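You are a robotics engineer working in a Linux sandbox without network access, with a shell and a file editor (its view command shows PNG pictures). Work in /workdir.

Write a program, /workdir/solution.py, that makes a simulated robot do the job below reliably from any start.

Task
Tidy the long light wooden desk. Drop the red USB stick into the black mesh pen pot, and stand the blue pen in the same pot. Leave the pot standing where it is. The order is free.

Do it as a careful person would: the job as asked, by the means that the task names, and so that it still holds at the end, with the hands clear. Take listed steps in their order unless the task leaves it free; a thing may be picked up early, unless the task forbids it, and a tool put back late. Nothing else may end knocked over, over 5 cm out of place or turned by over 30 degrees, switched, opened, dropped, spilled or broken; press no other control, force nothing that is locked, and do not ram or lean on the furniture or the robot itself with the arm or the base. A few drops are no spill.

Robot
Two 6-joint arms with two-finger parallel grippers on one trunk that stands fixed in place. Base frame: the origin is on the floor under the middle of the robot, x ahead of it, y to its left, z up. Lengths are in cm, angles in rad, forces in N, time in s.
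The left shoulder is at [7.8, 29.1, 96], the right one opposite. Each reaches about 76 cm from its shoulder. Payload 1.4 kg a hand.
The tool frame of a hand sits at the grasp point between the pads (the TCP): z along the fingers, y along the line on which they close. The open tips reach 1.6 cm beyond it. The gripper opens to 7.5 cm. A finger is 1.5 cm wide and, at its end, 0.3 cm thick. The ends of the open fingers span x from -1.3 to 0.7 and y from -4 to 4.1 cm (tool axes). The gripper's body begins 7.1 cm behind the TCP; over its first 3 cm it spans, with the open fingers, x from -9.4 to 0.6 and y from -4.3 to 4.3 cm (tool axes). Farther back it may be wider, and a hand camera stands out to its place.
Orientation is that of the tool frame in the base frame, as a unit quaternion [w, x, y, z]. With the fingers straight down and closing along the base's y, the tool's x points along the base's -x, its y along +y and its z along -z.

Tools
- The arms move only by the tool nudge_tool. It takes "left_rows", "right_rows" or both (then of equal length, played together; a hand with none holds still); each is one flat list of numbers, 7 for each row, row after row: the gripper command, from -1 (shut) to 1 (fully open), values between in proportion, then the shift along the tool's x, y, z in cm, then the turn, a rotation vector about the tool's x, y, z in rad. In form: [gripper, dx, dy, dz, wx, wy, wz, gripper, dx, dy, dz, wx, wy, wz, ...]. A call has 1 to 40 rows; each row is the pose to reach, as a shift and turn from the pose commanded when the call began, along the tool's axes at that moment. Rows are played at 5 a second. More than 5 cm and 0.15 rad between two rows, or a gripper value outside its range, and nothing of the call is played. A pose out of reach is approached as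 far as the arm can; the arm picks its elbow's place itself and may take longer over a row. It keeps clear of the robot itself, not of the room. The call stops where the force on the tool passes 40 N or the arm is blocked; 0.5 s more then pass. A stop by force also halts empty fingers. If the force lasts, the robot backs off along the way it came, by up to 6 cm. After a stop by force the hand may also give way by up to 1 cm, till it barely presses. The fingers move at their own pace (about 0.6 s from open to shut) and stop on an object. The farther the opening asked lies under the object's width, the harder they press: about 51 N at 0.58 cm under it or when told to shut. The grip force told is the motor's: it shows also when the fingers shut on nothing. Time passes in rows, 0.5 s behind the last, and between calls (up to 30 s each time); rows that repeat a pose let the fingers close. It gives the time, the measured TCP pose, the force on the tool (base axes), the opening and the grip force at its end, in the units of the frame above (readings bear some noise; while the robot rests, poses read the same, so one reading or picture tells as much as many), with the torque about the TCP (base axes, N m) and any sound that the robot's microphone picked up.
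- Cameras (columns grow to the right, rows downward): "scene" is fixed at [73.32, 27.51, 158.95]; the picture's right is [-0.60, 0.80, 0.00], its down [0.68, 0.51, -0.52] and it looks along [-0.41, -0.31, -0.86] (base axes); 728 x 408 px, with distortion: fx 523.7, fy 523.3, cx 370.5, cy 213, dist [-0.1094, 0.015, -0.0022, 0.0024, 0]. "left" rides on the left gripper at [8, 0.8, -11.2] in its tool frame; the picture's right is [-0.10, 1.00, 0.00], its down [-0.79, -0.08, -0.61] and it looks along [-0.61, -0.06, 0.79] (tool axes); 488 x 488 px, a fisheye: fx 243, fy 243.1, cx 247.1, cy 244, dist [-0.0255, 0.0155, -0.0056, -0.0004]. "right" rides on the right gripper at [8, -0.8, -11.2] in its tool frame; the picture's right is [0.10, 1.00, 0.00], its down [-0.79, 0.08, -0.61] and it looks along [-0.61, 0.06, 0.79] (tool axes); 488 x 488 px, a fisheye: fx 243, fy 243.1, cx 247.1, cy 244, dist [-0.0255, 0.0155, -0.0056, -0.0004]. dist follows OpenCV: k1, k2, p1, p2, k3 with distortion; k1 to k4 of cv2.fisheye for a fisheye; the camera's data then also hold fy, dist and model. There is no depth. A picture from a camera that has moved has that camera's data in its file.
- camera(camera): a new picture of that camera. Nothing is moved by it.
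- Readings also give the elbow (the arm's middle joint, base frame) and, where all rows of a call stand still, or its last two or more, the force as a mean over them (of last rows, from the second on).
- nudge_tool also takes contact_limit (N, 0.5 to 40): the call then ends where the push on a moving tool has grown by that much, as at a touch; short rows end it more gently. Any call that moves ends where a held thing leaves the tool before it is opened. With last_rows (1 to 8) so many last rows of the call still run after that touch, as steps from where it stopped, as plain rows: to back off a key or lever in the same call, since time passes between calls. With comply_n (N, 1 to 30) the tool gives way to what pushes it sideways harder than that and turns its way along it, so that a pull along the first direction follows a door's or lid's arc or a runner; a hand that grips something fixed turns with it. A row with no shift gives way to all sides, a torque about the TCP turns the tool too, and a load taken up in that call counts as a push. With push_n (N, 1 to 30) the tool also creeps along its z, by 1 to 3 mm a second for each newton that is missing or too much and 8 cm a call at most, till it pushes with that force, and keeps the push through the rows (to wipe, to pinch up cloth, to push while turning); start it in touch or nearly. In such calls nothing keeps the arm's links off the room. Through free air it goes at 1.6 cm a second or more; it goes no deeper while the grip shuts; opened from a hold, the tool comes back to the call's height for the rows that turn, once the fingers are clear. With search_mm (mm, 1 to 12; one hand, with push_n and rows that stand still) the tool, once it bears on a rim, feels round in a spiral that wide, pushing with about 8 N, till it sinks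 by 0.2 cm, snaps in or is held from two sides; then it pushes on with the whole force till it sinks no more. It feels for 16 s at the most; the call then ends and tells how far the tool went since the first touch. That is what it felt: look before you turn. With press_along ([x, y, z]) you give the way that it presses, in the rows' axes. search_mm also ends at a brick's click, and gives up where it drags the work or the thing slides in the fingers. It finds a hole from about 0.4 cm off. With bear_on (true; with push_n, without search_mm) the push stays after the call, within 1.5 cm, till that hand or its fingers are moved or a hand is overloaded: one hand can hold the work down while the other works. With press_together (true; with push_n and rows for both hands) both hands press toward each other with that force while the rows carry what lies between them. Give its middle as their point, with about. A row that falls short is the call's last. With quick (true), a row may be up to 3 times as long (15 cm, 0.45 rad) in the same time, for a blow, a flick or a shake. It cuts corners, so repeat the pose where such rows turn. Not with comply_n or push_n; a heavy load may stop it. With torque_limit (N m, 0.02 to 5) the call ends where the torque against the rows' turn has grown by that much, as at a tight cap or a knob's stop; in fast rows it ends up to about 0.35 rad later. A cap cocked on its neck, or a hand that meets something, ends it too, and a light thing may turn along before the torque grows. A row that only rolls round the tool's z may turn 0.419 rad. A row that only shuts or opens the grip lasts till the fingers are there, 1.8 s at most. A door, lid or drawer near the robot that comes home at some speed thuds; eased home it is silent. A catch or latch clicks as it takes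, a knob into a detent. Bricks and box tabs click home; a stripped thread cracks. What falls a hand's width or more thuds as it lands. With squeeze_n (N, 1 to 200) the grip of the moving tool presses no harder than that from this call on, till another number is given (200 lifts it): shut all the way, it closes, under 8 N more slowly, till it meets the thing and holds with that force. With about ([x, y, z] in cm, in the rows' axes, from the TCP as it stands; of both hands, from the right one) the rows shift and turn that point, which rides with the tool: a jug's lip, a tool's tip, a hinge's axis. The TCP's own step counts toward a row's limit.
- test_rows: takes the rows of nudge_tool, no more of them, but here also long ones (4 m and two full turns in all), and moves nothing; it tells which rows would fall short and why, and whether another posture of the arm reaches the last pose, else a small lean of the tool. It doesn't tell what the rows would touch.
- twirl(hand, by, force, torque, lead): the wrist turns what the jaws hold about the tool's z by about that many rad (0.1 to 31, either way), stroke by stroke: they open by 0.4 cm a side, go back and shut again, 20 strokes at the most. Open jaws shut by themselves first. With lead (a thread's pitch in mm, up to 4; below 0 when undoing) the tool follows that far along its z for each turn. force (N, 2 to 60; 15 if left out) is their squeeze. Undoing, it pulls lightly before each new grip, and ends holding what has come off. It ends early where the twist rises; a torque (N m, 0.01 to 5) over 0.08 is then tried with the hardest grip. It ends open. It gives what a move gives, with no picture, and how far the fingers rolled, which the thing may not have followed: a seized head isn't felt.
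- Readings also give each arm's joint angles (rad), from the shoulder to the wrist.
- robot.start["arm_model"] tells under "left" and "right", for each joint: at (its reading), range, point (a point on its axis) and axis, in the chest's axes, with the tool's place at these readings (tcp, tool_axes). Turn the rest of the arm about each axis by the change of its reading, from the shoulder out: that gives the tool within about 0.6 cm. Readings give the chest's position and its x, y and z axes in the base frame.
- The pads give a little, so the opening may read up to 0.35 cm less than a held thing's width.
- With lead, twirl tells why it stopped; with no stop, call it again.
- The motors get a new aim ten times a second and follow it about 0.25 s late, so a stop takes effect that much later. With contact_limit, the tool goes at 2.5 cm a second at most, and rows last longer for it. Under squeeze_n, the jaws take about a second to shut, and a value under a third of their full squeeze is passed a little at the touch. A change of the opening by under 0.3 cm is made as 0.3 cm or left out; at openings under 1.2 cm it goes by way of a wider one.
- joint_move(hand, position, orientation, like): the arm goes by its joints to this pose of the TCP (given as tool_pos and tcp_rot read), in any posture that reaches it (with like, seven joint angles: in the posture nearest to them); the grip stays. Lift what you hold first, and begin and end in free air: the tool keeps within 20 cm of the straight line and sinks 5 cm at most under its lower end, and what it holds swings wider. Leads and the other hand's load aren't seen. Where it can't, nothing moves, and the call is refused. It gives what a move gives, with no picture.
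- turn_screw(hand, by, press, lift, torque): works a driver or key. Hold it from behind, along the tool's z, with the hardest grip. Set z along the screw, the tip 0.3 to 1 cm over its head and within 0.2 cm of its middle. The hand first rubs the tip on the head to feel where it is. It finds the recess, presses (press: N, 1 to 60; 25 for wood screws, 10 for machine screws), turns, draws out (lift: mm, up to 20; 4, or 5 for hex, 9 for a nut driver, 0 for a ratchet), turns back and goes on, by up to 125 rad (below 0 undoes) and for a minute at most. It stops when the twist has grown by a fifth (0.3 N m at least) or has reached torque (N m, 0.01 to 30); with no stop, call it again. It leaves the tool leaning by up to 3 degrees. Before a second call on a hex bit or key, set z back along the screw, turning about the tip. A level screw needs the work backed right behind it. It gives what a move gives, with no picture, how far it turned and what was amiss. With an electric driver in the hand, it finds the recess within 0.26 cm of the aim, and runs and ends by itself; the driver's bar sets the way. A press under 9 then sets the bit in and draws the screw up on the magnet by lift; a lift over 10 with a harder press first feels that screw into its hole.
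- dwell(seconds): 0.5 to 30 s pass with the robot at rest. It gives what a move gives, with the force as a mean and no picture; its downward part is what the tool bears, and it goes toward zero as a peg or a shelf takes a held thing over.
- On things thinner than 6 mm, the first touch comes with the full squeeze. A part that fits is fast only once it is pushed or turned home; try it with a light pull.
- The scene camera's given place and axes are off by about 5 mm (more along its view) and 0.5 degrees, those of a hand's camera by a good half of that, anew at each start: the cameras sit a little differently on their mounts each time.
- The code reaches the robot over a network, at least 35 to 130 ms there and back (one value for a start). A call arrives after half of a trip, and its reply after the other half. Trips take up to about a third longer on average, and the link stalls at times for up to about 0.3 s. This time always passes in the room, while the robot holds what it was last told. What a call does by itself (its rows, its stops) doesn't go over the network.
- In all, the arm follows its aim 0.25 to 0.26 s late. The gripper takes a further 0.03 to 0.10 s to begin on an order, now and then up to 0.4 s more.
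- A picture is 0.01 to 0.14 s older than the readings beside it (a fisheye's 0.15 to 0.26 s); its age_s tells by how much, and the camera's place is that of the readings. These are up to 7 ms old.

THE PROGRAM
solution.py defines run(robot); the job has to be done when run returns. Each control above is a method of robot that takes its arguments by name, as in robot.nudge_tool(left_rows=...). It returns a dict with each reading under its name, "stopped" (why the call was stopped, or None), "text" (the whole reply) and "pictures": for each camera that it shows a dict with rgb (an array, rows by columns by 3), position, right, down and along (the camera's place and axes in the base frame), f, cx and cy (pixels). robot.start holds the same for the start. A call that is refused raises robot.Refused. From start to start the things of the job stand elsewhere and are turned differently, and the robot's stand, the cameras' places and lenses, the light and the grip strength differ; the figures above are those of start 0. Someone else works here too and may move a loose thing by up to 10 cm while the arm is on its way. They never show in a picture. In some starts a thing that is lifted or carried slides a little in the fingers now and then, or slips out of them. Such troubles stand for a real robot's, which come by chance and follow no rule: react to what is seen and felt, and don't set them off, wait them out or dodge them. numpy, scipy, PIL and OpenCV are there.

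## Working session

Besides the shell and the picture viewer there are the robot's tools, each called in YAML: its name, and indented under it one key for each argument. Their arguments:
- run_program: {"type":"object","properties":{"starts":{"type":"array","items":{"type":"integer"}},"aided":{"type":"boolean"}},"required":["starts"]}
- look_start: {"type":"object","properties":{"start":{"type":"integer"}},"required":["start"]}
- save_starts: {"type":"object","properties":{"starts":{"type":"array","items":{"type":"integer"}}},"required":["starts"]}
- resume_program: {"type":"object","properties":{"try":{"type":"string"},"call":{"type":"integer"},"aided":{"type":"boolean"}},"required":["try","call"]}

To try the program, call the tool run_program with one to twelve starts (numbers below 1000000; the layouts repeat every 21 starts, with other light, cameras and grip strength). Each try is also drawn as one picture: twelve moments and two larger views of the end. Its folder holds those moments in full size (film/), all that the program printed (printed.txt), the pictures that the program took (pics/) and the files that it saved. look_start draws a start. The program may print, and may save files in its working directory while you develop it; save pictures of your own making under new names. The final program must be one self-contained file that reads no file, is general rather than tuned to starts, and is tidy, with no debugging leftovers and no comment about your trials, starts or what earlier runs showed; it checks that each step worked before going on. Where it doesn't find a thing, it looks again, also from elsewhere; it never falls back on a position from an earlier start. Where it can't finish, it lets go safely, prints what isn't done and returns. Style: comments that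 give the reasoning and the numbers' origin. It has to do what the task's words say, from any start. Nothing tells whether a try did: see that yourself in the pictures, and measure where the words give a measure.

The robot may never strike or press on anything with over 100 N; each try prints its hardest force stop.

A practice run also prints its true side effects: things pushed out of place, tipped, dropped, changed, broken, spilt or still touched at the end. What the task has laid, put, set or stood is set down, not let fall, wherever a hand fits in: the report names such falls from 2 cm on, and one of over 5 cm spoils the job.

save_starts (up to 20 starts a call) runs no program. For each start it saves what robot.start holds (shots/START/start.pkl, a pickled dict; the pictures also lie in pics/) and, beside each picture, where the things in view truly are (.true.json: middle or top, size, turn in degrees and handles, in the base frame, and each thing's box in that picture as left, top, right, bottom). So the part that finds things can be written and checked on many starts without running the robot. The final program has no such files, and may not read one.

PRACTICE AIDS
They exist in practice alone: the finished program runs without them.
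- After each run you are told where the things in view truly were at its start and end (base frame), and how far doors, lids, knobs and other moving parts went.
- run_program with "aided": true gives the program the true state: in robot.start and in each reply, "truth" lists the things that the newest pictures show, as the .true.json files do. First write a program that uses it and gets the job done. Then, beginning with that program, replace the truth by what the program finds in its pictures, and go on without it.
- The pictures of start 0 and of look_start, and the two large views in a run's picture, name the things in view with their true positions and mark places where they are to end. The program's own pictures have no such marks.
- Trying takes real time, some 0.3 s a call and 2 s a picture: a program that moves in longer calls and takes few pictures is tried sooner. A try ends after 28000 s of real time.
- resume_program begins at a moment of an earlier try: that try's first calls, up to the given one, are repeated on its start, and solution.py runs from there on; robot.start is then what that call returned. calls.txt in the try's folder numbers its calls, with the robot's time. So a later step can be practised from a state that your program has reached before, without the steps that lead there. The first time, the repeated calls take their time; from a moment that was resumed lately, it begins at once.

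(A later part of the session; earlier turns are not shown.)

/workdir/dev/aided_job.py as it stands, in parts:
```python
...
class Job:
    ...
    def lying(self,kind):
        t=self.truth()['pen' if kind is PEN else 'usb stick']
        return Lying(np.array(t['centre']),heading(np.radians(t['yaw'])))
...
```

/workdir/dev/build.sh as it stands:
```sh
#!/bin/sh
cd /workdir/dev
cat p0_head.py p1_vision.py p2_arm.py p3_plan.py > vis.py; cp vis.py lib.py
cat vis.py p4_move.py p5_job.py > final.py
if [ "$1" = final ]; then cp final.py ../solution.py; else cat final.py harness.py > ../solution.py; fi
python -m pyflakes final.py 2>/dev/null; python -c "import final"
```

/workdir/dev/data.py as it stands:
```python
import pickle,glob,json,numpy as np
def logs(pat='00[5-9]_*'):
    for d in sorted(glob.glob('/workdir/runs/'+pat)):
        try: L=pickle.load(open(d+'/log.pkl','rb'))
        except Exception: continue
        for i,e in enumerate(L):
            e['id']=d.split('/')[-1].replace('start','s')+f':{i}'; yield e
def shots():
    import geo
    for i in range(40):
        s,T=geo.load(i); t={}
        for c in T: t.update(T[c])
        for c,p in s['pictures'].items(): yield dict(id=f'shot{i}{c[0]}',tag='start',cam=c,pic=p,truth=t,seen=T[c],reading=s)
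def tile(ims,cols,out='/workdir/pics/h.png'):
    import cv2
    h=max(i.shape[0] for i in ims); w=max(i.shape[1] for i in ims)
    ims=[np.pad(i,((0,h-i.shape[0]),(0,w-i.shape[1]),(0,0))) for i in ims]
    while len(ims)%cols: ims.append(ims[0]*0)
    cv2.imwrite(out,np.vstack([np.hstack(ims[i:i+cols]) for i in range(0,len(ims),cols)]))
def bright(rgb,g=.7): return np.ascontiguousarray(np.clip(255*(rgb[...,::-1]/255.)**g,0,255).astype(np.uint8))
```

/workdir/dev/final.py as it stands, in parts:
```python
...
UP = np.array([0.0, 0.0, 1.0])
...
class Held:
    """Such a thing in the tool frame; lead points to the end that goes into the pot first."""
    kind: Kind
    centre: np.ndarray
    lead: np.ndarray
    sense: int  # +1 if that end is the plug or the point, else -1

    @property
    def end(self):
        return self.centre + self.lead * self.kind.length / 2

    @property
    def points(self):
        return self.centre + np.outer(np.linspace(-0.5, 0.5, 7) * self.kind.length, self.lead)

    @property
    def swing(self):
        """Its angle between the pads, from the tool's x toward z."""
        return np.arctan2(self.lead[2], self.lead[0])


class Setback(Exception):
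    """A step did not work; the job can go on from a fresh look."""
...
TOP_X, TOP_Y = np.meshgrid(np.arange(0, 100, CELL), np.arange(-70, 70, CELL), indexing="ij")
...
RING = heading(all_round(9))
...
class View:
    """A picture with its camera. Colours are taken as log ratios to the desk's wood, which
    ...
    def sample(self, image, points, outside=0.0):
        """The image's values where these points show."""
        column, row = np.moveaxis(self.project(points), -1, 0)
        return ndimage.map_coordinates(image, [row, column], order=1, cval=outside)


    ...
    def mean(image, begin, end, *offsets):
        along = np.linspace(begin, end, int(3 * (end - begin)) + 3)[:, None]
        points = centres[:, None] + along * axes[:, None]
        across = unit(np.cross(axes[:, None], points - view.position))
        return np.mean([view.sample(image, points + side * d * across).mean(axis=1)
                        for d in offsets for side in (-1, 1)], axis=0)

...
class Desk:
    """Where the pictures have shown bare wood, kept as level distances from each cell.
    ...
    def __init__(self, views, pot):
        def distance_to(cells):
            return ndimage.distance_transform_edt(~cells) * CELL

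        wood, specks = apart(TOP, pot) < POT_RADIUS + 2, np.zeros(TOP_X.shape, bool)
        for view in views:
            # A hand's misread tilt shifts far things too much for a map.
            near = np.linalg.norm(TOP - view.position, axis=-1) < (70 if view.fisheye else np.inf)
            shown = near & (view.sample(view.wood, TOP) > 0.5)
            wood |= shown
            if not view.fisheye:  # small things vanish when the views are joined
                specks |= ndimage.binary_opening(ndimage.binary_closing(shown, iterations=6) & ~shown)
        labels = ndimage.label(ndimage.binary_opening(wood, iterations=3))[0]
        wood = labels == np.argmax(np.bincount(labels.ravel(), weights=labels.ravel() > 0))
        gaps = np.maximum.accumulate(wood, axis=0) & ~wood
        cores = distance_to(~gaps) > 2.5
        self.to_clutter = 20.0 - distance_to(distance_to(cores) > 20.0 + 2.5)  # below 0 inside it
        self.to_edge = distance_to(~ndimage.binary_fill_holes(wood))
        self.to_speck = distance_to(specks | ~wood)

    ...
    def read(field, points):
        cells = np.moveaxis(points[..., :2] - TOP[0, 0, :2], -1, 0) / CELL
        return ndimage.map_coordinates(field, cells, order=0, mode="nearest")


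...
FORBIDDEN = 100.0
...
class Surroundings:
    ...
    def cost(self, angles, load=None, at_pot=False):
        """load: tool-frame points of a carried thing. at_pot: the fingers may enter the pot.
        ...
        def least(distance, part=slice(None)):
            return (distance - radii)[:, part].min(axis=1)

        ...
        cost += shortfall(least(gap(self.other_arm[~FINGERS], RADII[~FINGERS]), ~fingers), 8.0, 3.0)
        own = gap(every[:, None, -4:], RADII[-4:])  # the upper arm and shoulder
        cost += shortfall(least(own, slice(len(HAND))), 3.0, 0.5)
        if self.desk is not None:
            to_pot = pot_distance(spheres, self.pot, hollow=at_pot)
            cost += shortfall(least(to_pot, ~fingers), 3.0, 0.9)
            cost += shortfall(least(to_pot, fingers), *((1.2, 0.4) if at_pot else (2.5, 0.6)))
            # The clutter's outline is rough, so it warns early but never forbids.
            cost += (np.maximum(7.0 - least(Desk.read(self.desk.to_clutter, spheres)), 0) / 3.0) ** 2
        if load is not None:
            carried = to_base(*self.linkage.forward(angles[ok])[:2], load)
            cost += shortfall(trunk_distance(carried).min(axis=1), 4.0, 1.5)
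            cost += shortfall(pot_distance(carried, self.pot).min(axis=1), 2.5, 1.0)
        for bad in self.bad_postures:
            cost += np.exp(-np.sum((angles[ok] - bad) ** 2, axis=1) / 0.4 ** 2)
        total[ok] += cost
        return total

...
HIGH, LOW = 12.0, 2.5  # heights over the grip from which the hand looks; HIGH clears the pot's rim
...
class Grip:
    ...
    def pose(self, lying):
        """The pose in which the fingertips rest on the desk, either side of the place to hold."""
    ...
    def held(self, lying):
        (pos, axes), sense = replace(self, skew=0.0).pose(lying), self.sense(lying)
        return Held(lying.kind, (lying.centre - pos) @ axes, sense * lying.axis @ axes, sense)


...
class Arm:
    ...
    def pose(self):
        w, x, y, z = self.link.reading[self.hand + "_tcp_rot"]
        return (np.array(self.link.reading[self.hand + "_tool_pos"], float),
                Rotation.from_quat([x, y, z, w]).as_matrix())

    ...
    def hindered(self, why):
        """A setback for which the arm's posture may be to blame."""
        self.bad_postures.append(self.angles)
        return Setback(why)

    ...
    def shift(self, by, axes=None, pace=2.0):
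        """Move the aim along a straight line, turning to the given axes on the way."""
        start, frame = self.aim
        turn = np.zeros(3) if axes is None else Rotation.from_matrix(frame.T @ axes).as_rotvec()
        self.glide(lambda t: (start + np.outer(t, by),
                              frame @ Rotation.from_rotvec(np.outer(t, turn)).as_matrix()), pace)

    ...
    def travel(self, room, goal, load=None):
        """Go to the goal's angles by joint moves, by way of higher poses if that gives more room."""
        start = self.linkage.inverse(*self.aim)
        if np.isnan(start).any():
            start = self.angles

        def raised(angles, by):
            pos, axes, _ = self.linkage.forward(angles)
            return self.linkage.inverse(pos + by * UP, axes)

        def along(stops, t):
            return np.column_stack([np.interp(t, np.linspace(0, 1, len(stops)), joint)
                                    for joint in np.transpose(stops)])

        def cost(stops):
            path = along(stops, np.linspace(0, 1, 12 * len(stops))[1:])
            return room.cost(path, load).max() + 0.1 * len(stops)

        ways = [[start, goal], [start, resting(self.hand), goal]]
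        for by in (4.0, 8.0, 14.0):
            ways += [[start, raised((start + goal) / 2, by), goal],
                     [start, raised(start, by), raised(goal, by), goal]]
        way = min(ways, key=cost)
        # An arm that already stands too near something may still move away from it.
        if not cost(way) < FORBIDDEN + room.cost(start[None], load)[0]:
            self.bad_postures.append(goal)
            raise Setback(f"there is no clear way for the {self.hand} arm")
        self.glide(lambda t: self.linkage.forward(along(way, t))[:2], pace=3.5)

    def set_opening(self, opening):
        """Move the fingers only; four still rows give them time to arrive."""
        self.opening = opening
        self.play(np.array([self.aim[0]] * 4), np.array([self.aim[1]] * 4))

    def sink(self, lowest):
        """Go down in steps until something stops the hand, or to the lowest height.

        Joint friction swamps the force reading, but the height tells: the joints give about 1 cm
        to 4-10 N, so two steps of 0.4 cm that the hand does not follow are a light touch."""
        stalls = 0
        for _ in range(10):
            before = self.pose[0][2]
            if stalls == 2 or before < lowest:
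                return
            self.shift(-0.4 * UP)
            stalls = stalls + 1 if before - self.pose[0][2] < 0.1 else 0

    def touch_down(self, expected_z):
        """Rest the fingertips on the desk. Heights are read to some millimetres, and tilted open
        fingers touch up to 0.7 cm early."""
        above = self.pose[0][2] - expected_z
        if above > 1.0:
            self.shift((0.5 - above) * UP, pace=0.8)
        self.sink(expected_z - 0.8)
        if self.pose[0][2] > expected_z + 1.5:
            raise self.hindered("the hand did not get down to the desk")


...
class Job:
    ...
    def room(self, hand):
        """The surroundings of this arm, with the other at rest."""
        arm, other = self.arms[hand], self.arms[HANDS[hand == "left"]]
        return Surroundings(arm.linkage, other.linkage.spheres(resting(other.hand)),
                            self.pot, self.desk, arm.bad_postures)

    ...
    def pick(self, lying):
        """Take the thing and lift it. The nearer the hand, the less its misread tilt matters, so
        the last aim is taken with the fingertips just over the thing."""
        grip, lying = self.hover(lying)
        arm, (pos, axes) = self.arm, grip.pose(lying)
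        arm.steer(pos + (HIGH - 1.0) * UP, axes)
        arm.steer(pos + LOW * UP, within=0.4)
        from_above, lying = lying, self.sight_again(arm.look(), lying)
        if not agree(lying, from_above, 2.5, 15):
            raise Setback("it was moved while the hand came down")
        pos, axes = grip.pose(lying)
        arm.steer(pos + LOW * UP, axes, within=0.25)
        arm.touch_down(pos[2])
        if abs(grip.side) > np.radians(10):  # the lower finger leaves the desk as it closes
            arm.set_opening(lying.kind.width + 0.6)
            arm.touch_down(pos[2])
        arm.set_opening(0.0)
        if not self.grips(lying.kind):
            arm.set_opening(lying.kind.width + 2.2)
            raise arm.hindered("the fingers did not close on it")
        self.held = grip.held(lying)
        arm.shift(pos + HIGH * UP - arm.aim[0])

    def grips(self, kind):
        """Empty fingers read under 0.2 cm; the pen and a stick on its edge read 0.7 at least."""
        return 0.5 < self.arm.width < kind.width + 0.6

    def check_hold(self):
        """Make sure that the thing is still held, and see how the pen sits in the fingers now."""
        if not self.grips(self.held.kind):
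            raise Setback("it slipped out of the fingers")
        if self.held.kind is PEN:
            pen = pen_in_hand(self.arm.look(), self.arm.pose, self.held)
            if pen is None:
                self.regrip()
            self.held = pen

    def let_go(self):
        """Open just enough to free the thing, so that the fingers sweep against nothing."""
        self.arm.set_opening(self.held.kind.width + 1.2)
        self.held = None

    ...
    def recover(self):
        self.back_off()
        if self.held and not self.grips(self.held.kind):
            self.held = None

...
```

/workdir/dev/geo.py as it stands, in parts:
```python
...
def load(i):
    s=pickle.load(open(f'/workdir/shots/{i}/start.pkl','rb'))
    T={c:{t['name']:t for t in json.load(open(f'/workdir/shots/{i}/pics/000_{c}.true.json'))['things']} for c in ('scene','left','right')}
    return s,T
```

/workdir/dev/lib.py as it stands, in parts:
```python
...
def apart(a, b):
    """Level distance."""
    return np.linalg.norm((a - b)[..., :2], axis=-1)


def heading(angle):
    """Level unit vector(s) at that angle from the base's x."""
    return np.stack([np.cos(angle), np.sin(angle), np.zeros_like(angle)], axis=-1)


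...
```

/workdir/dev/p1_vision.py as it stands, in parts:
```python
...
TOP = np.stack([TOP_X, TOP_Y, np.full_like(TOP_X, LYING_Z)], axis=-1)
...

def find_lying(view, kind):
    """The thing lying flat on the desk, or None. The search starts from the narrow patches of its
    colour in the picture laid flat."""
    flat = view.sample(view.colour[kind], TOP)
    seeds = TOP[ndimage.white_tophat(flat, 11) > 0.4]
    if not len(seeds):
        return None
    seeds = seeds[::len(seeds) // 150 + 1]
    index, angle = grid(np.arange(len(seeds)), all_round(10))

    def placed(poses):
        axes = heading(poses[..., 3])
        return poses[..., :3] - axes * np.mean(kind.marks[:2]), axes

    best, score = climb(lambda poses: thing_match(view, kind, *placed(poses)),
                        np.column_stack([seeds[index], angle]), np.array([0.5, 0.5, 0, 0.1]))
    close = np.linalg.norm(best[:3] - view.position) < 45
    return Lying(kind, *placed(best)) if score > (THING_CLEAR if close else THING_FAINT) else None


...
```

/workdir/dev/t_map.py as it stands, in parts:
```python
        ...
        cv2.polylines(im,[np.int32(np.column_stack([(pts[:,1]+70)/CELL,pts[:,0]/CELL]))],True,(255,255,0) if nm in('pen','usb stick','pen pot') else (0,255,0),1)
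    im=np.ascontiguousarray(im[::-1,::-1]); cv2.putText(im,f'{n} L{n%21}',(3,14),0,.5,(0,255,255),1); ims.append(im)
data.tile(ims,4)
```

```bash
cd /workdir/dev && python - <<'E'
s=open('p4_move.py').read()
old=s[s.index('    def sink(self'):s.index('    def touch_down')]
new='''    def sink(self, lowest):
        """Go down in steps until something stops the hand, or to the lowest height.

        Joint friction swamps a light force, but the height tells: two steps of 0.4 cm that the
        hand does not follow are a touch of some 5 N. A folded arm is so much stiffer that one
        such step shows plainly in the force."""
        stalls = 0
        for _ in range(10):
            height, push = self.pose[0][2], self.upward_force
            if height < lowest:
                return
            self.shift(-0.4 * UP)
            stalls = stalls + 1 if height - self.pose[0][2] < 0.1 else 0
            if stalls == 2 or (stalls == 1 and self.upward_force > push + 5.0):
                return

'''
s=s.replace(old,new)
s=s.replace('''    @property
    def angles(self):
''','''    @property
    def holds(self):
        """Shut on nothing, the fingers read under 0.2 cm; on the pen or a stick, 0.7 at least."""
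        return self.opening == 0 and self.width > 0.5

    @property
    def upward_force(self):
        return self.link.reading[self.hand + "_contact_force"][2]

    @property
    def angles(self):
''')
open('p4_move.py','w').write(s)

s=open('p5_job.py').read()
old=s[s.index('        if abs(grip.side) > np.radians(10)'):s.index('    def check_hold')]
new='''        self.held = grip.held(lying)  # the fingers may have it even if their move is stopped
        arm.set_opening(0.0)
        if not arm.holds or arm.width > lying.kind.width + 0.6:
            self.let_go()
            raise arm.hindered("the fingers did not close on it")
        arm.shift(pos + HIGH * UP - arm.aim[0])

'''
s=s.replace(old,new)
s=s.replace("        if not self.grips(self.held.kind):\n            raise Setback(\"it slipped","        if not self.arm.holds:\n            raise Setback(\"it slipped")
s=s.replace("        if self.held and not self.grips(self.held.kind):\n","        if not self.arm.holds:\n")
s=s.replace("self.arm.set_opening(self.held.kind.width + 1.2)","self.arm.set_opening(self.arm.width + 1.3)")
assert 'grips' not in s
open('p5_job.py','w').write(s)
E
./build.sh; cat > t_wood.py <<'E'
import pickle,glob,numpy as np
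from final import *
out=[]
for d in sorted(glob.glob('/workdir/runs/01[1456]*')):
    S,M=pickle.load(open(d+'/scores.pkl','rb')); L=pickle.load(open(d+'/log.pkl','rb'))
    for f,k,sc,i,b in S:
        if f.startswith('find_lying') and sc>0.25:
            v=View(L[i]['pic']); b=np.array(b); close=np.linalg.norm(b[:3]-v.position)<45
            out.append((round(float(v.sample(v.wood,b[:3]+4.0*RING).mean()),2),round(sc,2),bool(close),k,d[-12:],i,L[i]['cam'],f[11:]))
out.sort()
for o in out[:16]: print(o)
print(len(out)); out.sort(key=lambda o:o[1])
for o in out[:25]: print(o)
E
python t_wood.py
```

```text
(0.0, 0.4, False, 'pen', '016_start247', 21, 'left', 'locate<put_in_pot')
(0.09, 0.46, False, 'pen', '016_start247', 31, 'left', 'locate<put_in_pot')
(0.38, 0.44, False, 'USB stick', '016_start243', 6, 'scene', 'locate<put_in_pot')
(0.55, 0.55, False, 'pen', '011_start111', 15, 'scene', 'locate<put_in_pot')
(0.57, 0.28, True, 'pen', '016_start247', 36, 'left', 'locate<put_in_pot')
(0.57, 0.79, True, 'USB stick', '016_start227', 8, 'right', 'sight_again<pick')
(0.59, 0.28, False, 'USB stick', '016_start247', 6, 'scene', 'locate<put_in_pot')
(0.6, 0.46, False, 'pen', '015_start213', 15, 'scene', 'locate<put_in_pot')
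(0.6, 0.6, False, 'USB stick', '016_start227', 6, 'scene', 'locate<put_in_pot')
(0.6, 0.76, True, 'USB stick', '014_start164', 10, 'right', 'sight_again<pick')
(0.6, 0.82, True, 'pen', '015_start217', 14, 'left', 'sight_again<pick')
(0.64, 0.72, True, 'USB stick', '014_start164', 9, 'right', 'sight_again<hover')
(0.64, 0.75, True, 'USB stick', '016_start227', 7, 'right', 'sight_again<hover')
(0.65, 0.56, False, 'pen', '014_start160', 14, 'scene', 'locate<put_in_pot')
(0.65, 0.6, False, 'USB stick', '014_start164', 6, 'scene', 'locate<put_in_pot')
(0.65, 0.74, True, 'USB stick', '014_start164', 7, 'right', 'sight_again<hover')
350
(0.82, 0.26, True, 'USB stick', '011_start107', 8, 'right', 'sight_again<pick')
(0.57, 0.28, True, 'pen', '016_start247', 36, 'left', 'locate<put_in_pot')
(0.59, 0.28, False, 'USB stick', '016_start247', 6, 'scene', 'locate<put_in_pot')
(0.85, 0.34, False, 'pen', '015_start214', 12, 'scene', 'locate<put_in_pot')
(0.89, 0.37, False, 'pen', '016_start230', 12, 'scene', 'locate<put_in_pot')
(0.9, 0.38, False, 'pen', '016_start224', 12, 'scene', 'locate<put_in_pot')
(0.67, 0.39, False, 'pen', '015_start217', 12, 'scene', 'locate<put_in_pot')
(0.0, 0.4, False, 'pen', '016_start247', 21, 'left', 'locate<put_in_pot')
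(0.82, 0.4, False, 'pen', '011_start118', 12, 'scene', 'locate<put_in_pot')
(0.79, 0.42, False, 'USB stick', '016_start247', 7, 'left', 'locate<put_in_pot')
(0.9, 0.43, False, 'USB stick', '014_start161', 7, 'left', 'locate<put_in_pot')
(0.9, 0.43, False, 'pen', '011_start109', 12, 'scene', 'locate<put_in_pot')
(0.91, 0.43, False, 'pen', '016_start226', 15, 'scene', 'locate<put_in_pot')
(0.38, 0.44, False, 'USB stick', '016_start243', 6, 'scene', 'locate<put_in_pot')
(0.8, 0.44, True, 'pen', '016_start247', 19, 'left', 'locate<put_in_pot')
(0.8, 0.44, True, 'pen', '016_start247', 20, 'left', 'locate<put_in_pot')
(0.8, 0.44, True, 'pen', '016_start247', 29, 'left', 'locate<put_in_pot')
(0.89, 0.44, False, 'pen', '011_start119', 15, 'scene', 'locate<put_in_pot')
(0.89, 0.44, False, 'pen', '015_start219', 15, 'scene', 'locate<put_in_pot')
(0.09, 0.46, False, 'pen', '016_start247', 31, 'left', 'locate<put_in_pot')
(0.6, 0.46, False, 'pen', '015_start213', 15, 'scene', 'locate<put_in_pot')
(0.9, 0.47, False, 'pen', '016_start247', 38, 'right', 'locate<put_in_pot')
(0.72, 0.48, False, 'pen', '014_start165', 14, 'scene', 'locate<put_in_pot')
(0.87, 0.48, False, 'pen', '016_start223', 12, 'scene', 'locate<put_in_pot')
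(0.89, 0.48, False, 'pen', '015_start221', 12, 'scene', 'locate<put_in_pot')
```

```bash
cd /workdir/dev && python - <<'E'
s=open('p1_vision.py').read()
old=s[s.index('def find_lying'):s.index('    if not len(seeds)')]
new='''def find_lying(view, kind):
    """The thing lying flat on the desk, or None. The search starts from the narrow patches of its
    colour that have some wood round them, in the picture laid flat."""
    narrow = ndimage.white_tophat(view.sample(view.colour[kind], TOP), 11) > 0.4  # under 3.3 cm
    on_desk = ndimage.uniform_filter(view.sample(view.wood, TOP), 33) > 0.15  # within 5 cm
    seeds = TOP[narrow & on_desk]
'''
s=s.replace(old,new)
open('p1_vision.py','w').write(s)
E
./build.sh; cat > t_refind.py <<'E'
import pickle,glob,numpy as np,final as F
from multiprocessing import Pool
def f(d):
    S,M=pickle.load(open(d+'/scores.pkl','rb')); L=pickle.load(open(d+'/log.pkl','rb')); out=[]
    for fn,k,sc,i,b in S:
        if fn.startswith('find_lying'):
            kind=F.USB if k!='pen' else F.PEN; v=F.View(L[i]['pic']); b=np.array(b)
            was=sc>(0.45 if np.linalg.norm(b[:3]-v.position)<45 else 0.3)
            r=F.find_lying(v,kind); c=b[:3]-F.heading(b[3])*np.mean(kind.marks[:2])
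            if was!=(r is not None) or (was and F.apart(r.centre,c)>0.4): out.append((d[-12:],i,k,round(sc,2),b.round(1),r and r.centre.round(1)))
    return out
if __name__=='__main__':
    for o in sum(Pool().map(f,sorted(glob.glob('/workdir/runs/01[1-6]*'))),[]): print(o)
E
time python t_refind.py
```

```text
('016_start247', 20, 'pen', 0.44, array([46.1, -1.2, 70.5,  2.9]), array([ 63.2, -10.4,  70.5]))
('016_start247', 21, 'pen', 0.4, array([ 61.1, -54.3,  70.5,   2.6]), None)
('016_start247', 31, 'pen', 0.46, array([68.3,  2.6, 70.5,  3.2]), None)
real	1m3.565s
user	1m53.991s
sys	0m1.409s
```

```bash
cd /workdir/dev && sed -i 's/ims.append(im)$/ims.append(cv2.resize(im,None,fx=.66,fy=.66,interpolation=cv2.INTER_AREA))/; s/data.tile(ims,4)/data.tile(ims,6)/' t_map.py && python t_map.py '01[456]*'
```

```text
(no output)
```

View /workdir/pics/h.png

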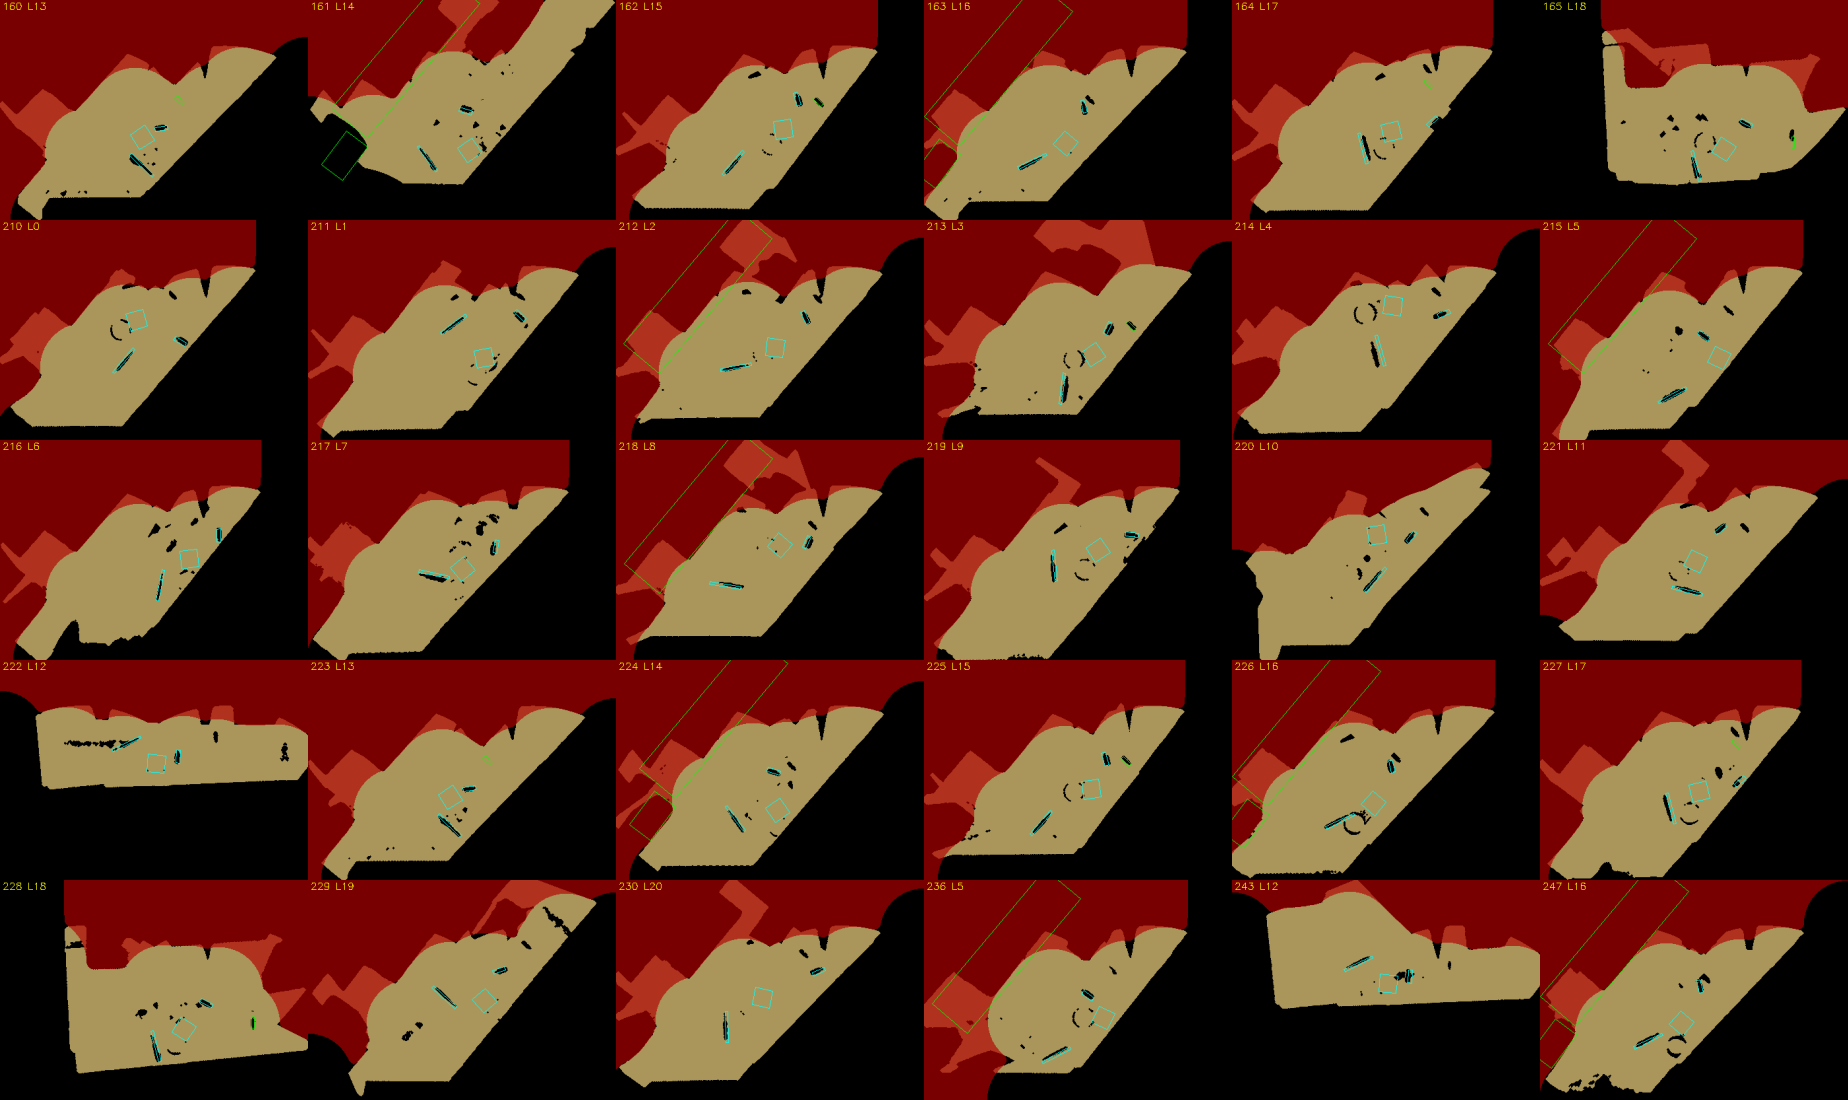

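```bash
cd /workdir/dev && python - <<'E'
s=open('p1_vision.py').read()
s=s.replace("        gaps = np.maximum.accumulate(wood, axis=0) & ~wood\n        cores = distance_to(~gaps) > 2.5\n",
"        gaps = np.maximum.accumulate(wood, axis=0) & ~wood & (TOP_X > 20)  # the beam hides the rest\n        cores = distance_to(~gaps) > 2.5  # of gaps over 5 cm wide\n")
open('p1_vision.py','w').write(s)
s=open('p2_arm.py').read()
s=s.replace("""            cost += (np.maximum(7.0 - least(Desk.read(self.desk.to_clutter, spheres)), 0) / 3.0) ** 2
""","""            to_clutter = least(Desk.read(self.desk.to_clutter, spheres))
            cost += (np.clip(7.0 - to_clutter, 0, 9.0) / 3.0) ** 2
""")
open('p2_arm.py','w').write(s)
s=open('p4_move.py').read()
old=s[s.index('        def cost(stops):'):s.index('        ways = [[start, goal]')]
new='''        def costs(stops):
            return room.cost(along(stops, np.linspace(0, 1, 12 * len(stops))[1:]), load)

        def rating(stops):
            """The mean tells ways apart whose worst moment is their common start or goal."""
            each = costs(stops)
            return each.max() + 3 * each.mean() + 0.1 * len(stops)

'''
s=s.replace(old,new).replace("way = min(ways, key=cost)","way = min(ways, key=rating)").replace("if not cost(way) < FORBIDDEN + room.cost(start[None], load)[0]:","if costs(way).max() >= FORBIDDEN + room.cost(start[None], load)[0]:")
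open('p4_move.py','w').write(s)
E
./build.sh; awk 'length>104{print FILENAME": "FNR": "length}' final.py; wc -l final.py; python t_plan.py | cut -c1-150; python t_tv.py | awk -F"'clear'," '{split($2,a,","); if (a[1]+0<2) print}'
```

```text
final.py: 659: 110
final.py: 687: 105
final.py: 913: 106
final.py: 1168: 109
1170 final.py
0 pot [55.  8.] r s-1 p5 sd0 sk0 sl0.0 c0.00 (drop 0.28 tilt 40) lay [32.  8.] | l s-1 p-5 sd-6 sk0 sl0.0 c0.05 (drop 0.00 tilt 80) lay [36. 24.] look
1 pot [ 38. -10.] r s-1 p-20 sd6 sk0 sl0.0 c0.02 (drop 0.49 tilt 30) lay [36.  4.] | r s-1 p5 sd18 sk0 sl0.0 c0.20 (drop 0.02 tilt 70) lay [36. 12.] l
2 pot [42. -2.] r s-1 p-20 sd0 sk0 sl0.0 c0.18 (drop 0.49 tilt 30) lay [28.  8.] | l s1 p10 sd0 sk0 sl0.0 c0.02 (drop 0.00 tilt 65) lay [36. 28.] look
3 pot [39. -7.] r s-1 p5 sd-12 sk0 sl0.0 c0.24 (drop 0.28 tilt 40) lay [32. 12.] | l s-1 p15 sd0 sk0 sl0.0 c0.00 (drop 0.00 tilt 60) lay [32. 20.] loo
4 pot [61. -3.] r s1 p5 sd0 sk0 sl0.0 c0.02 (drop 0.29 tilt 50) lay [44. -4.] | l s-1 p0 sd0 sk0 sl0.0 c0.05 (drop 0.19 tilt 80) lay [32. 16.] looks [
5 pot [ 38. -11.] r s-1 p0 sd6 sk0 sl0.0 c0.67 (drop 0.32 tilt 40) lay [32.  8.] | l s1 p10 sd6 sk0 sl0.0 c0.19 (drop 0.00 tilt 65) lay [36. 16.] look
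6 pot [ 46. -16.] r s1 p-15 sd0 sk0 sl0.0 c0.00 (drop 0.44 tilt 40) lay [36.  4.] | r s-1 p5 sd6 sk0 sl0.0 c0.04 (drop 0.00 tilt 70) lay [36.  8.] loo
7 pot [42. -0.] r s-1 p-5 sd0 sk0 sl0.0 c0.00 (drop 0.37 tilt 40) lay [28. 12.] | l s-1 p10 sd0 sk0 sl0.0 c0.00 (drop 0.00 tilt 65) lay [32. 24.] look
8 pot [52. -4.] r s-1 p-10 sd0 sk0 sl0.0 c0.00 (drop 0.42 tilt 50) lay [36.  4.] | l s1 p10 sd0 sk0 sl0.0 c0.00 (drop 0.00 tilt 65) lay [32.  4.] look
9 pot [50. -9.] r s-1 p10 sd0 sk0 sl0.0 c0.08 (drop 0.24 tilt 40) lay [32.  8.] | l s-1 p0 sd0 sk0 sl0.0 c0.00 (drop 0.00 tilt 75) lay [32. 24.] looks
10 pot [57.  4.] r s-1 p-10 sd-6 sk0 sl0.0 c0.21 (drop 0.42 tilt 50) lay [44. -4.] | r s-1 p10 sd0 sk0 sl0.0 c0.00 (drop 0.18 tilt 70) lay [44. -4.] l
11 pot [45. -1.] r s1 p15 sd6 sk0 sl0.0 c0.42 (drop 0.20 tilt 40) lay [32. 16.] | l s1 p10 sd0 sk0 sl0.0 c0.00 (drop 0.00 tilt 65) lay [36. 20.] looks
12 pot [53. -1.] r s-1 p-15 sd-6 sk0 sl0.0 c0.30 (drop 0.47 tilt 30) lay [ 52. -24.] | l s-1 p15 sd6 sk-20 sl0.0 c0.03 (drop 0.00 tilt 60) lay [60. 32
13 pot [38.  5.] r s-1 p15 sd0 sk0 sl0.0 c0.07 (drop 0.20 tilt 40) lay [ 48. -12.] | l s-1 p10 sd6 sk0 sl0.0 c0.71 (drop 0.01 tilt 65) lay [44. -8.] l
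14 pot [32. -3.] l s1 p5 sd6 sk0 sl0.0 c0.00 (drop 0.28 tilt 40) lay [36. 24.] | l s-1 p10 sd0 sk0 sl0.0 c0.00 (drop 0.01 tilt 65) lay [40. 20.] looks
15 pot [41. -6.] r s-1 p-25 sd0 sk0 sl0.0 c0.00 (drop 0.50 tilt 30) lay [36. 12.] | l s-1 p10 sd0 sk0 sl0.0 c0.00 (drop 0.00 tilt 65) lay [36. 20.] lo
16 pot [35.  6.] r s-1 p-15 sd0 sk0 sl0.0 c0.18 (drop 0.47 tilt 30) lay [44. -0.] | l s1 p5 sd-12 sk0 sl0.0 c0.83 (drop 0.04 tilt 70) lay [36. 28.] lo
17 pot [40. -2.] r s1 p5 sd0 sk0 sl0.0 c0.00 (drop 0.28 tilt 40) lay [32. -8.] | l s1 p10 sd0 sk0 sl0.0 c0.00 (drop 0.00 tilt 65) lay [32. 28.] looks 
18 pot [ 32. -14.] r s1 p5 sd0 sk0 sl0.0 c0.00 (drop 0.34 tilt 40) lay [32. 12.] | l s-1 p10 sd0 sk0 sl0.0 c0.00 (drop 0.00 tilt 65) lay [32. 16.] loo
19 pot [ 45. -10.] r s1 p0 sd-12 sk0 sl0.0 c0.03 (drop 0.32 tilt 40) lay [36.  8.] | l s-1 p10 sd-6 sk0 sl0.0 c0.00 (drop 0.00 tilt 65) lay [40. 12.] 
20 pot [47.  4.] r s1 p5 sd6 sk0 sl0.0 c0.00 (drop 0.28 tilt 40) lay [32. 12.] | l s-1 p10 sd0 sk0 sl0.0 c0.00 (drop 0.00 tilt 65) lay [40. 28.] looks
(8, 2.7, [45.0, 33.0], 'l', 20, -12, -20, 0.0, 'clear', 0.7, 7.9)
(2, 3.1, [22.0, 47.0], 'l', 10, 0, 0, 0.0, 'clear', -3.2, 10.0)
(14, 4.2, [40.0, 30.0], 'l', -15, -12, 0, 0.0, 'clear', 0.1, 4.5)
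(14, 4.4, [52.0, 25.0], 'l', -10, -12, 0, 0.0, 'clear', 1.4, 5.6)
(2, 5.9, [46.0, 27.0], 'l', 0, -12, 0, 0.0, 'clear', 1.2, 9.1)
(2, 6.2, [38.0, 34.0], 'l', 5, -12, 0, 0.0, 'clear', 1.3, 2.7)
(2, 6.9, [20.0, 44.0], 'l', 20, -6, 0, 0.0, 'clear', 0.2, 7.9)
```

run_program:
  starts: [247,300,301,302,303,304,305,306,307,308,309,310]

```text
start 247: the program ran to its end; ended at 105 s after 72 calls; force stops 0; side effects: none; picture: runs/017_start247/film.png
truly, at the start (base frame, cm): usb stick middle [51.8, -2.6, 70.4], turned 14.0 degrees; pen pot middle [35.0, 5.7, 74.9], turned -130.0 degrees; pen middle [26.9, 20.9, 70.5], turned -64.0 degrees; thick old television middle [71.2, 36.3, 99.0], turned -40.0 degrees
truly, at the end (base frame, cm): usb stick middle [35.7, 3.5, 73.3], turned -92.0 degrees; pen pot middle [35.0, 5.7, 74.9], turned -130.0 degrees; pen middle [35.7, 5.5, 76.2], turned 136.0 degrees; aa battery middle [55.4, -5.4, 70.7], turned 45.0 degrees; pink plastic box middle [25.8, 64.0, 75.5], turned 53.0 degrees
The USB stick: it was moved while the hand came down.
The USB stick is in the pot.
The pen is in the pot.

start 300: the program ran to its end; ended at 182 s after 102 calls; force stops 0; side effects: pen pot tipped; usb stick on the floor; pen pot was pushed out of place; picture: runs/017_start300/film.png
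truly, at the start (base frame, cm): usb stick middle [56.8, -29.3, 70.4], turned -179.0 degrees; pen pot middle [46.1, -16.0, 74.9], turned 7.0 degrees; pen middle [34.2, -2.7, 70.5], turned -11.0 degrees
truly, at the end (base frame, cm): usb stick middle [46.6, -39.1, 0.4], turned -173.0 degrees; pen pot middle [54.4, -30.7, 4.0], turned 90.0 degrees; pen middle [40.5, 6.9, 70.5], turned 119.0 degrees; pink plastic box middle [25.8, 56.9, 75.5], turned 53.0 degrees; thick old television middle [71.2, 29.2, 99.0], turned -40.0 degrees
   [robot] 35.1 heard: thud
The USB stick is in the pot.
The pen: it was moved while the hand came down.
   [robot] 72.3 heard: thud, thud
The pen: the pot does not show from there.
The pen: the pot does not show from there.
The pen: the pot does not show from there.
The pen: the pot does not show from there.
The pen: the pot does not show from there.
The pen: the pot does not show from there.
The pen: the pot does not show from there.
The pen: the pot does not show from there.
The pen: the pot does not show from there.
The pen: the pot does not show from there.
The pen: the pot does not show from there.
Not done: the pen is not in the pot.

start 301: the program ran to its end; ended at 95 s after 72 calls; force stops 0; side effects: none; picture: runs/017_start301/film.png
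truly, at the start (base frame, cm): usb stick middle [51.8, -15.4, 70.4], turned -7.0 degrees; pen pot middle [41.5, -0.2, 74.9], turned -51.0 degrees; pen middle [39.2, 12.7, 70.5], turned 78.0 degrees
truly, at the end (base frame, cm): usb stick middle [43.1, -0.4, 70.8], turned 86.0 degrees; pen pot middle [41.8, -0.4, 74.9], turned -51.0 degrees; pen middle [43.3, -2.1, 77.3], turned -45.0 degrees; pink plastic box middle [29.3, 60.5, 75.5], turned 53.0 degrees
The USB stick is in the pot.
The pen is in the pot.

start 302: the program ran to its end; ended at 102 s after 75 calls; force stops 0; side effects: none; picture: runs/017_start302/film.png
truly, at the start (base frame, cm): usb stick middle [53.7, -16.6, 70.4], turned -24.0 degrees; pen pot middle [52.3, -4.4, 74.9], turned 50.0 degrees; pen middle [34.1, 20.5, 70.5], turned 81.0 degrees
truly, at the end (base frame, cm): usb stick middle [52.4, -4.2, 70.8], turned 67.0 degrees; pen pot middle [52.3, -4.4, 74.9], turned 50.0 degrees; pen middle [52.3, -4.9, 76.3], turned 117.0 degrees; thick old television middle [67.7, 32.7, 99.0], turned -40.0 degrees; pink plastic box middle [22.3, 60.5, 75.5], turned 53.0 degrees; aa battery middle [61.2, -18.3, 70.7], turned 45.0 degrees
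The USB stick is in the pot.
The pen: it was moved while the hand came down.
The pen is in the pot.

start 303: the program ran to its end; ended at 97 s after 72 calls; force stops 0; side effects: none; picture: runs/017_start303/film.png
truly, at the start (base frame, cm): usb stick middle [57.2, -24.5, 70.4], turned -94.0 degrees; pen pot middle [50.1, -9.0, 74.9], turned -147.0 degrees; pen middle [43.1, 10.7, 70.5], turned 6.0 degrees
truly, at the end (base frame, cm): usb stick middle [50.7, -8.2, 70.8], turned -10.0 degrees; pen pot middle [50.2, -9.0, 74.9], turned -147.0 degrees; pen middle [51.2, -11.3, 78.0], turned -68.0 degrees; pink plastic box middle [25.8, 56.9, 75.5], turned 53.0 degrees; thick old television middle [71.2, 29.2, 99.0], turned -40.0 degrees
The USB stick is in the pot.
The pen is in the pot.

start 304: the program ran to its end; ended at 149 s after 103 calls; force stops 0; side effects: none; picture: runs/017_start304/film.png
truly, at the start (base frame, cm): usb stick middle [56.1, -11.4, 70.4], turned -39.0 degrees; pen pot middle [57.0, 4.2, 74.9], turned 99.0 degrees; pen middle [36.6, 4.9, 70.5], turned -41.0 degrees
truly, at the end (base frame, cm): usb stick middle [57.6, 3.1, 71.3], turned 0.0 degrees; pen pot middle [57.1, 4.3, 74.9], turned 99.0 degrees; pen middle [57.8, 6.5, 78.6], turned 91.0 degrees
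The USB stick: it does not show under the hand.
   [robot] 63.4 heard: thud
The USB stick is in the pot.
   [robot] 92.2 stopped in row 7 (right hand): the held thing left the tool; the commanded pose is now the measured one
The pen: it slipped out of the fingers.
The pen is in the pot.

start 305: the program ran to its end; ended at 108 s after 68 calls; force stops 0; side effects: none; picture: runs/017_start305/film.png
truly, at the start (base frame, cm): usb stick middle [59.6, -12.2, 70.4], turned -50.0 degrees; pen pot middle [45.0, -0.6, 74.9], turned -25.0 degrees; pen middle [31.5, 3.2, 70.5], turned 76.0 degrees
truly, at the end (base frame, cm): usb stick middle [46.1, -0.9, 71.3], turned -125.0 degrees; pen pot middle [45.0, -0.6, 74.9], turned -25.0 degrees; pen middle [46.6, -2.5, 78.2], turned -51.0 degrees; pink plastic box middle [29.4, 53.4, 75.5], turned 53.0 degrees; aa battery middle [59.6, -23.4, 70.7], turned 45.0 degrees
The USB stick is in the pot.
The pen is in the pot.

start 306: the program ran to its end; ended at 91 s after 70 calls; force stops 0; side effects: none; picture: runs/017_start306/film.png
truly, at the start (base frame, cm): usb stick middle [56.3, -10.9, 70.4], turned -5.0 degrees; pen pot middle [53.0, -0.9, 74.9], turned -6.0 degrees; pen middle [62.0, 12.6, 70.5], turned 116.0 degrees
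truly, at the end (base frame, cm): usb stick middle [52.4, -2.1, 70.8], turned 157.0 degrees; pen pot middle [53.0, -0.9, 74.9], turned -6.0 degrees; pen middle [53.5, -1.3, 76.2], turned -37.0 degrees
   [robot] 32.9 heard: thud
The USB stick is in the pot.
The pen is in the pot.

start 307: the program ran to its end; ended at 94 s after 66 calls; force stops 0; side effects: none; picture: runs/017_start307/film.png
truly, at the start (base frame, cm): usb stick middle [41.7, -3.3, 70.4], turned -80.0 degrees; pen pot middle [37.7, 5.4, 74.9], turned 33.0 degrees; pen middle [25.1, 5.7, 70.5], turned 46.0 degrees; aa battery middle [54.5, -11.7, 70.7], turned 45.0 degrees
truly, at the end (base frame, cm): usb stick middle [38.3, 5.5, 70.8], turned -13.0 degrees; pen pot middle [37.8, 5.4, 74.9], turned 33.0 degrees; pen middle [40.1, 4.1, 78.2], turned -29.0 degrees; pink plastic box middle [25.8, 56.9, 75.5], turned 53.0 degrees; aa battery middle [54.5, -11.7, 70.7], turned 45.0 degrees; thick old television middle [71.2, 29.2, 99.0], turned -40.0 degrees
The USB stick is in the pot.
The pen is in the pot.

start 308: the program ran to its end; ended at 118 s after 82 calls; force stops 0; side effects: none; picture: runs/017_start308/film.png
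truly, at the start (base frame, cm): usb stick middle [49.7, -1.6, 70.4], turned -107.0 degrees; pen pot middle [31.7, -3.3, 74.9], turned 34.0 degrees; pen middle [28.0, 15.8, 70.5], turned 36.0 degrees; aa battery middle [52.7, -9.8, 70.7], turned 45.0 degrees; pink plastic box middle [29.4, 53.4, 75.5], turned 53.0 degrees; thick old television middle [74.7, 25.7, 99.0], turned -40.0 degrees
truly, at the end (base frame, cm): usb stick middle [31.5, -4.0, 70.8], turned -123.0 degrees; pen pot middle [31.8, -3.3, 74.9], turned 34.0 degrees; pen middle [32.7, -5.5, 77.9], turned -72.0 degrees; pink plastic box middle [29.4, 53.4, 75.5], turned 53.0 degrees; aa battery middle [52.7, -9.8, 70.7], turned 45.0 degrees
The USB stick: it does not show under the hand.
   [robot] 63.0 heard: thud
The USB stick is in the pot.
The pen is in the pot.

start 309: the program ran to its end; ended at 101 s after 77 calls; force stops 0; side effects: none; picture: runs/017_start309/film.png
truly, at the start (base frame, cm): usb stick middle [55.2, -12.3, 70.4], turned 17.0 degrees; pen pot middle [41.4, -6.0, 74.9], turned 9.0 degrees; pen middle [26.1, 16.8, 70.5], turned -41.0 degrees; aa battery middle [54.1, -21.8, 70.7], turned 45.0 degrees
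truly, at the end (base frame, cm): usb stick middle [41.2, -6.2, 70.8], turned 37.0 degrees; pen pot middle [41.4, -6.0, 74.9], turned 9.0 degrees; pen middle [42.9, -8.0, 78.0], turned -59.0 degrees; aa battery middle [54.1, -21.8, 70.7], turned 45.0 degrees; pink plastic box middle [25.8, 56.9, 75.5], turned 53.0 degrees; thick old television middle [71.2, 29.2, 99.0], turned -40.0 degrees
The USB stick is in the pot.
The pen: it was moved while the hand came down.
The pen is in the pot.

start 310: the program ran to its end; ended at 120 s after 86 calls; force stops 0; side effects: none; picture: runs/017_start310/film.png
truly, at the start (base frame, cm): usb stick middle [51.8, -2.5, 70.4], turned 14.0 degrees; pen pot middle [35.0, 5.7, 74.9], turned -130.0 degrees; pen middle [26.9, 20.9, 70.5], turned -64.0 degrees
truly, at the end (base frame, cm): usb stick middle [35.1, 6.3, 70.8], turned -163.0 degrees; pen pot middle [35.0, 5.7, 74.9], turned -130.0 degrees; pen middle [35.4, 3.4, 77.9], turned -92.0 degrees; aa battery middle [55.4, -5.4, 70.7], turned 45.0 degrees; pink plastic box middle [25.8, 64.0, 75.5], turned 53.0 degrees
The USB stick is in the pot.
   [robot] 65.6 stopped in row 7 (left hand): the held thing left the tool; the commanded pose is now the measured one
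The pen: it slipped out of the fingers.
The pen is in the pot.
```

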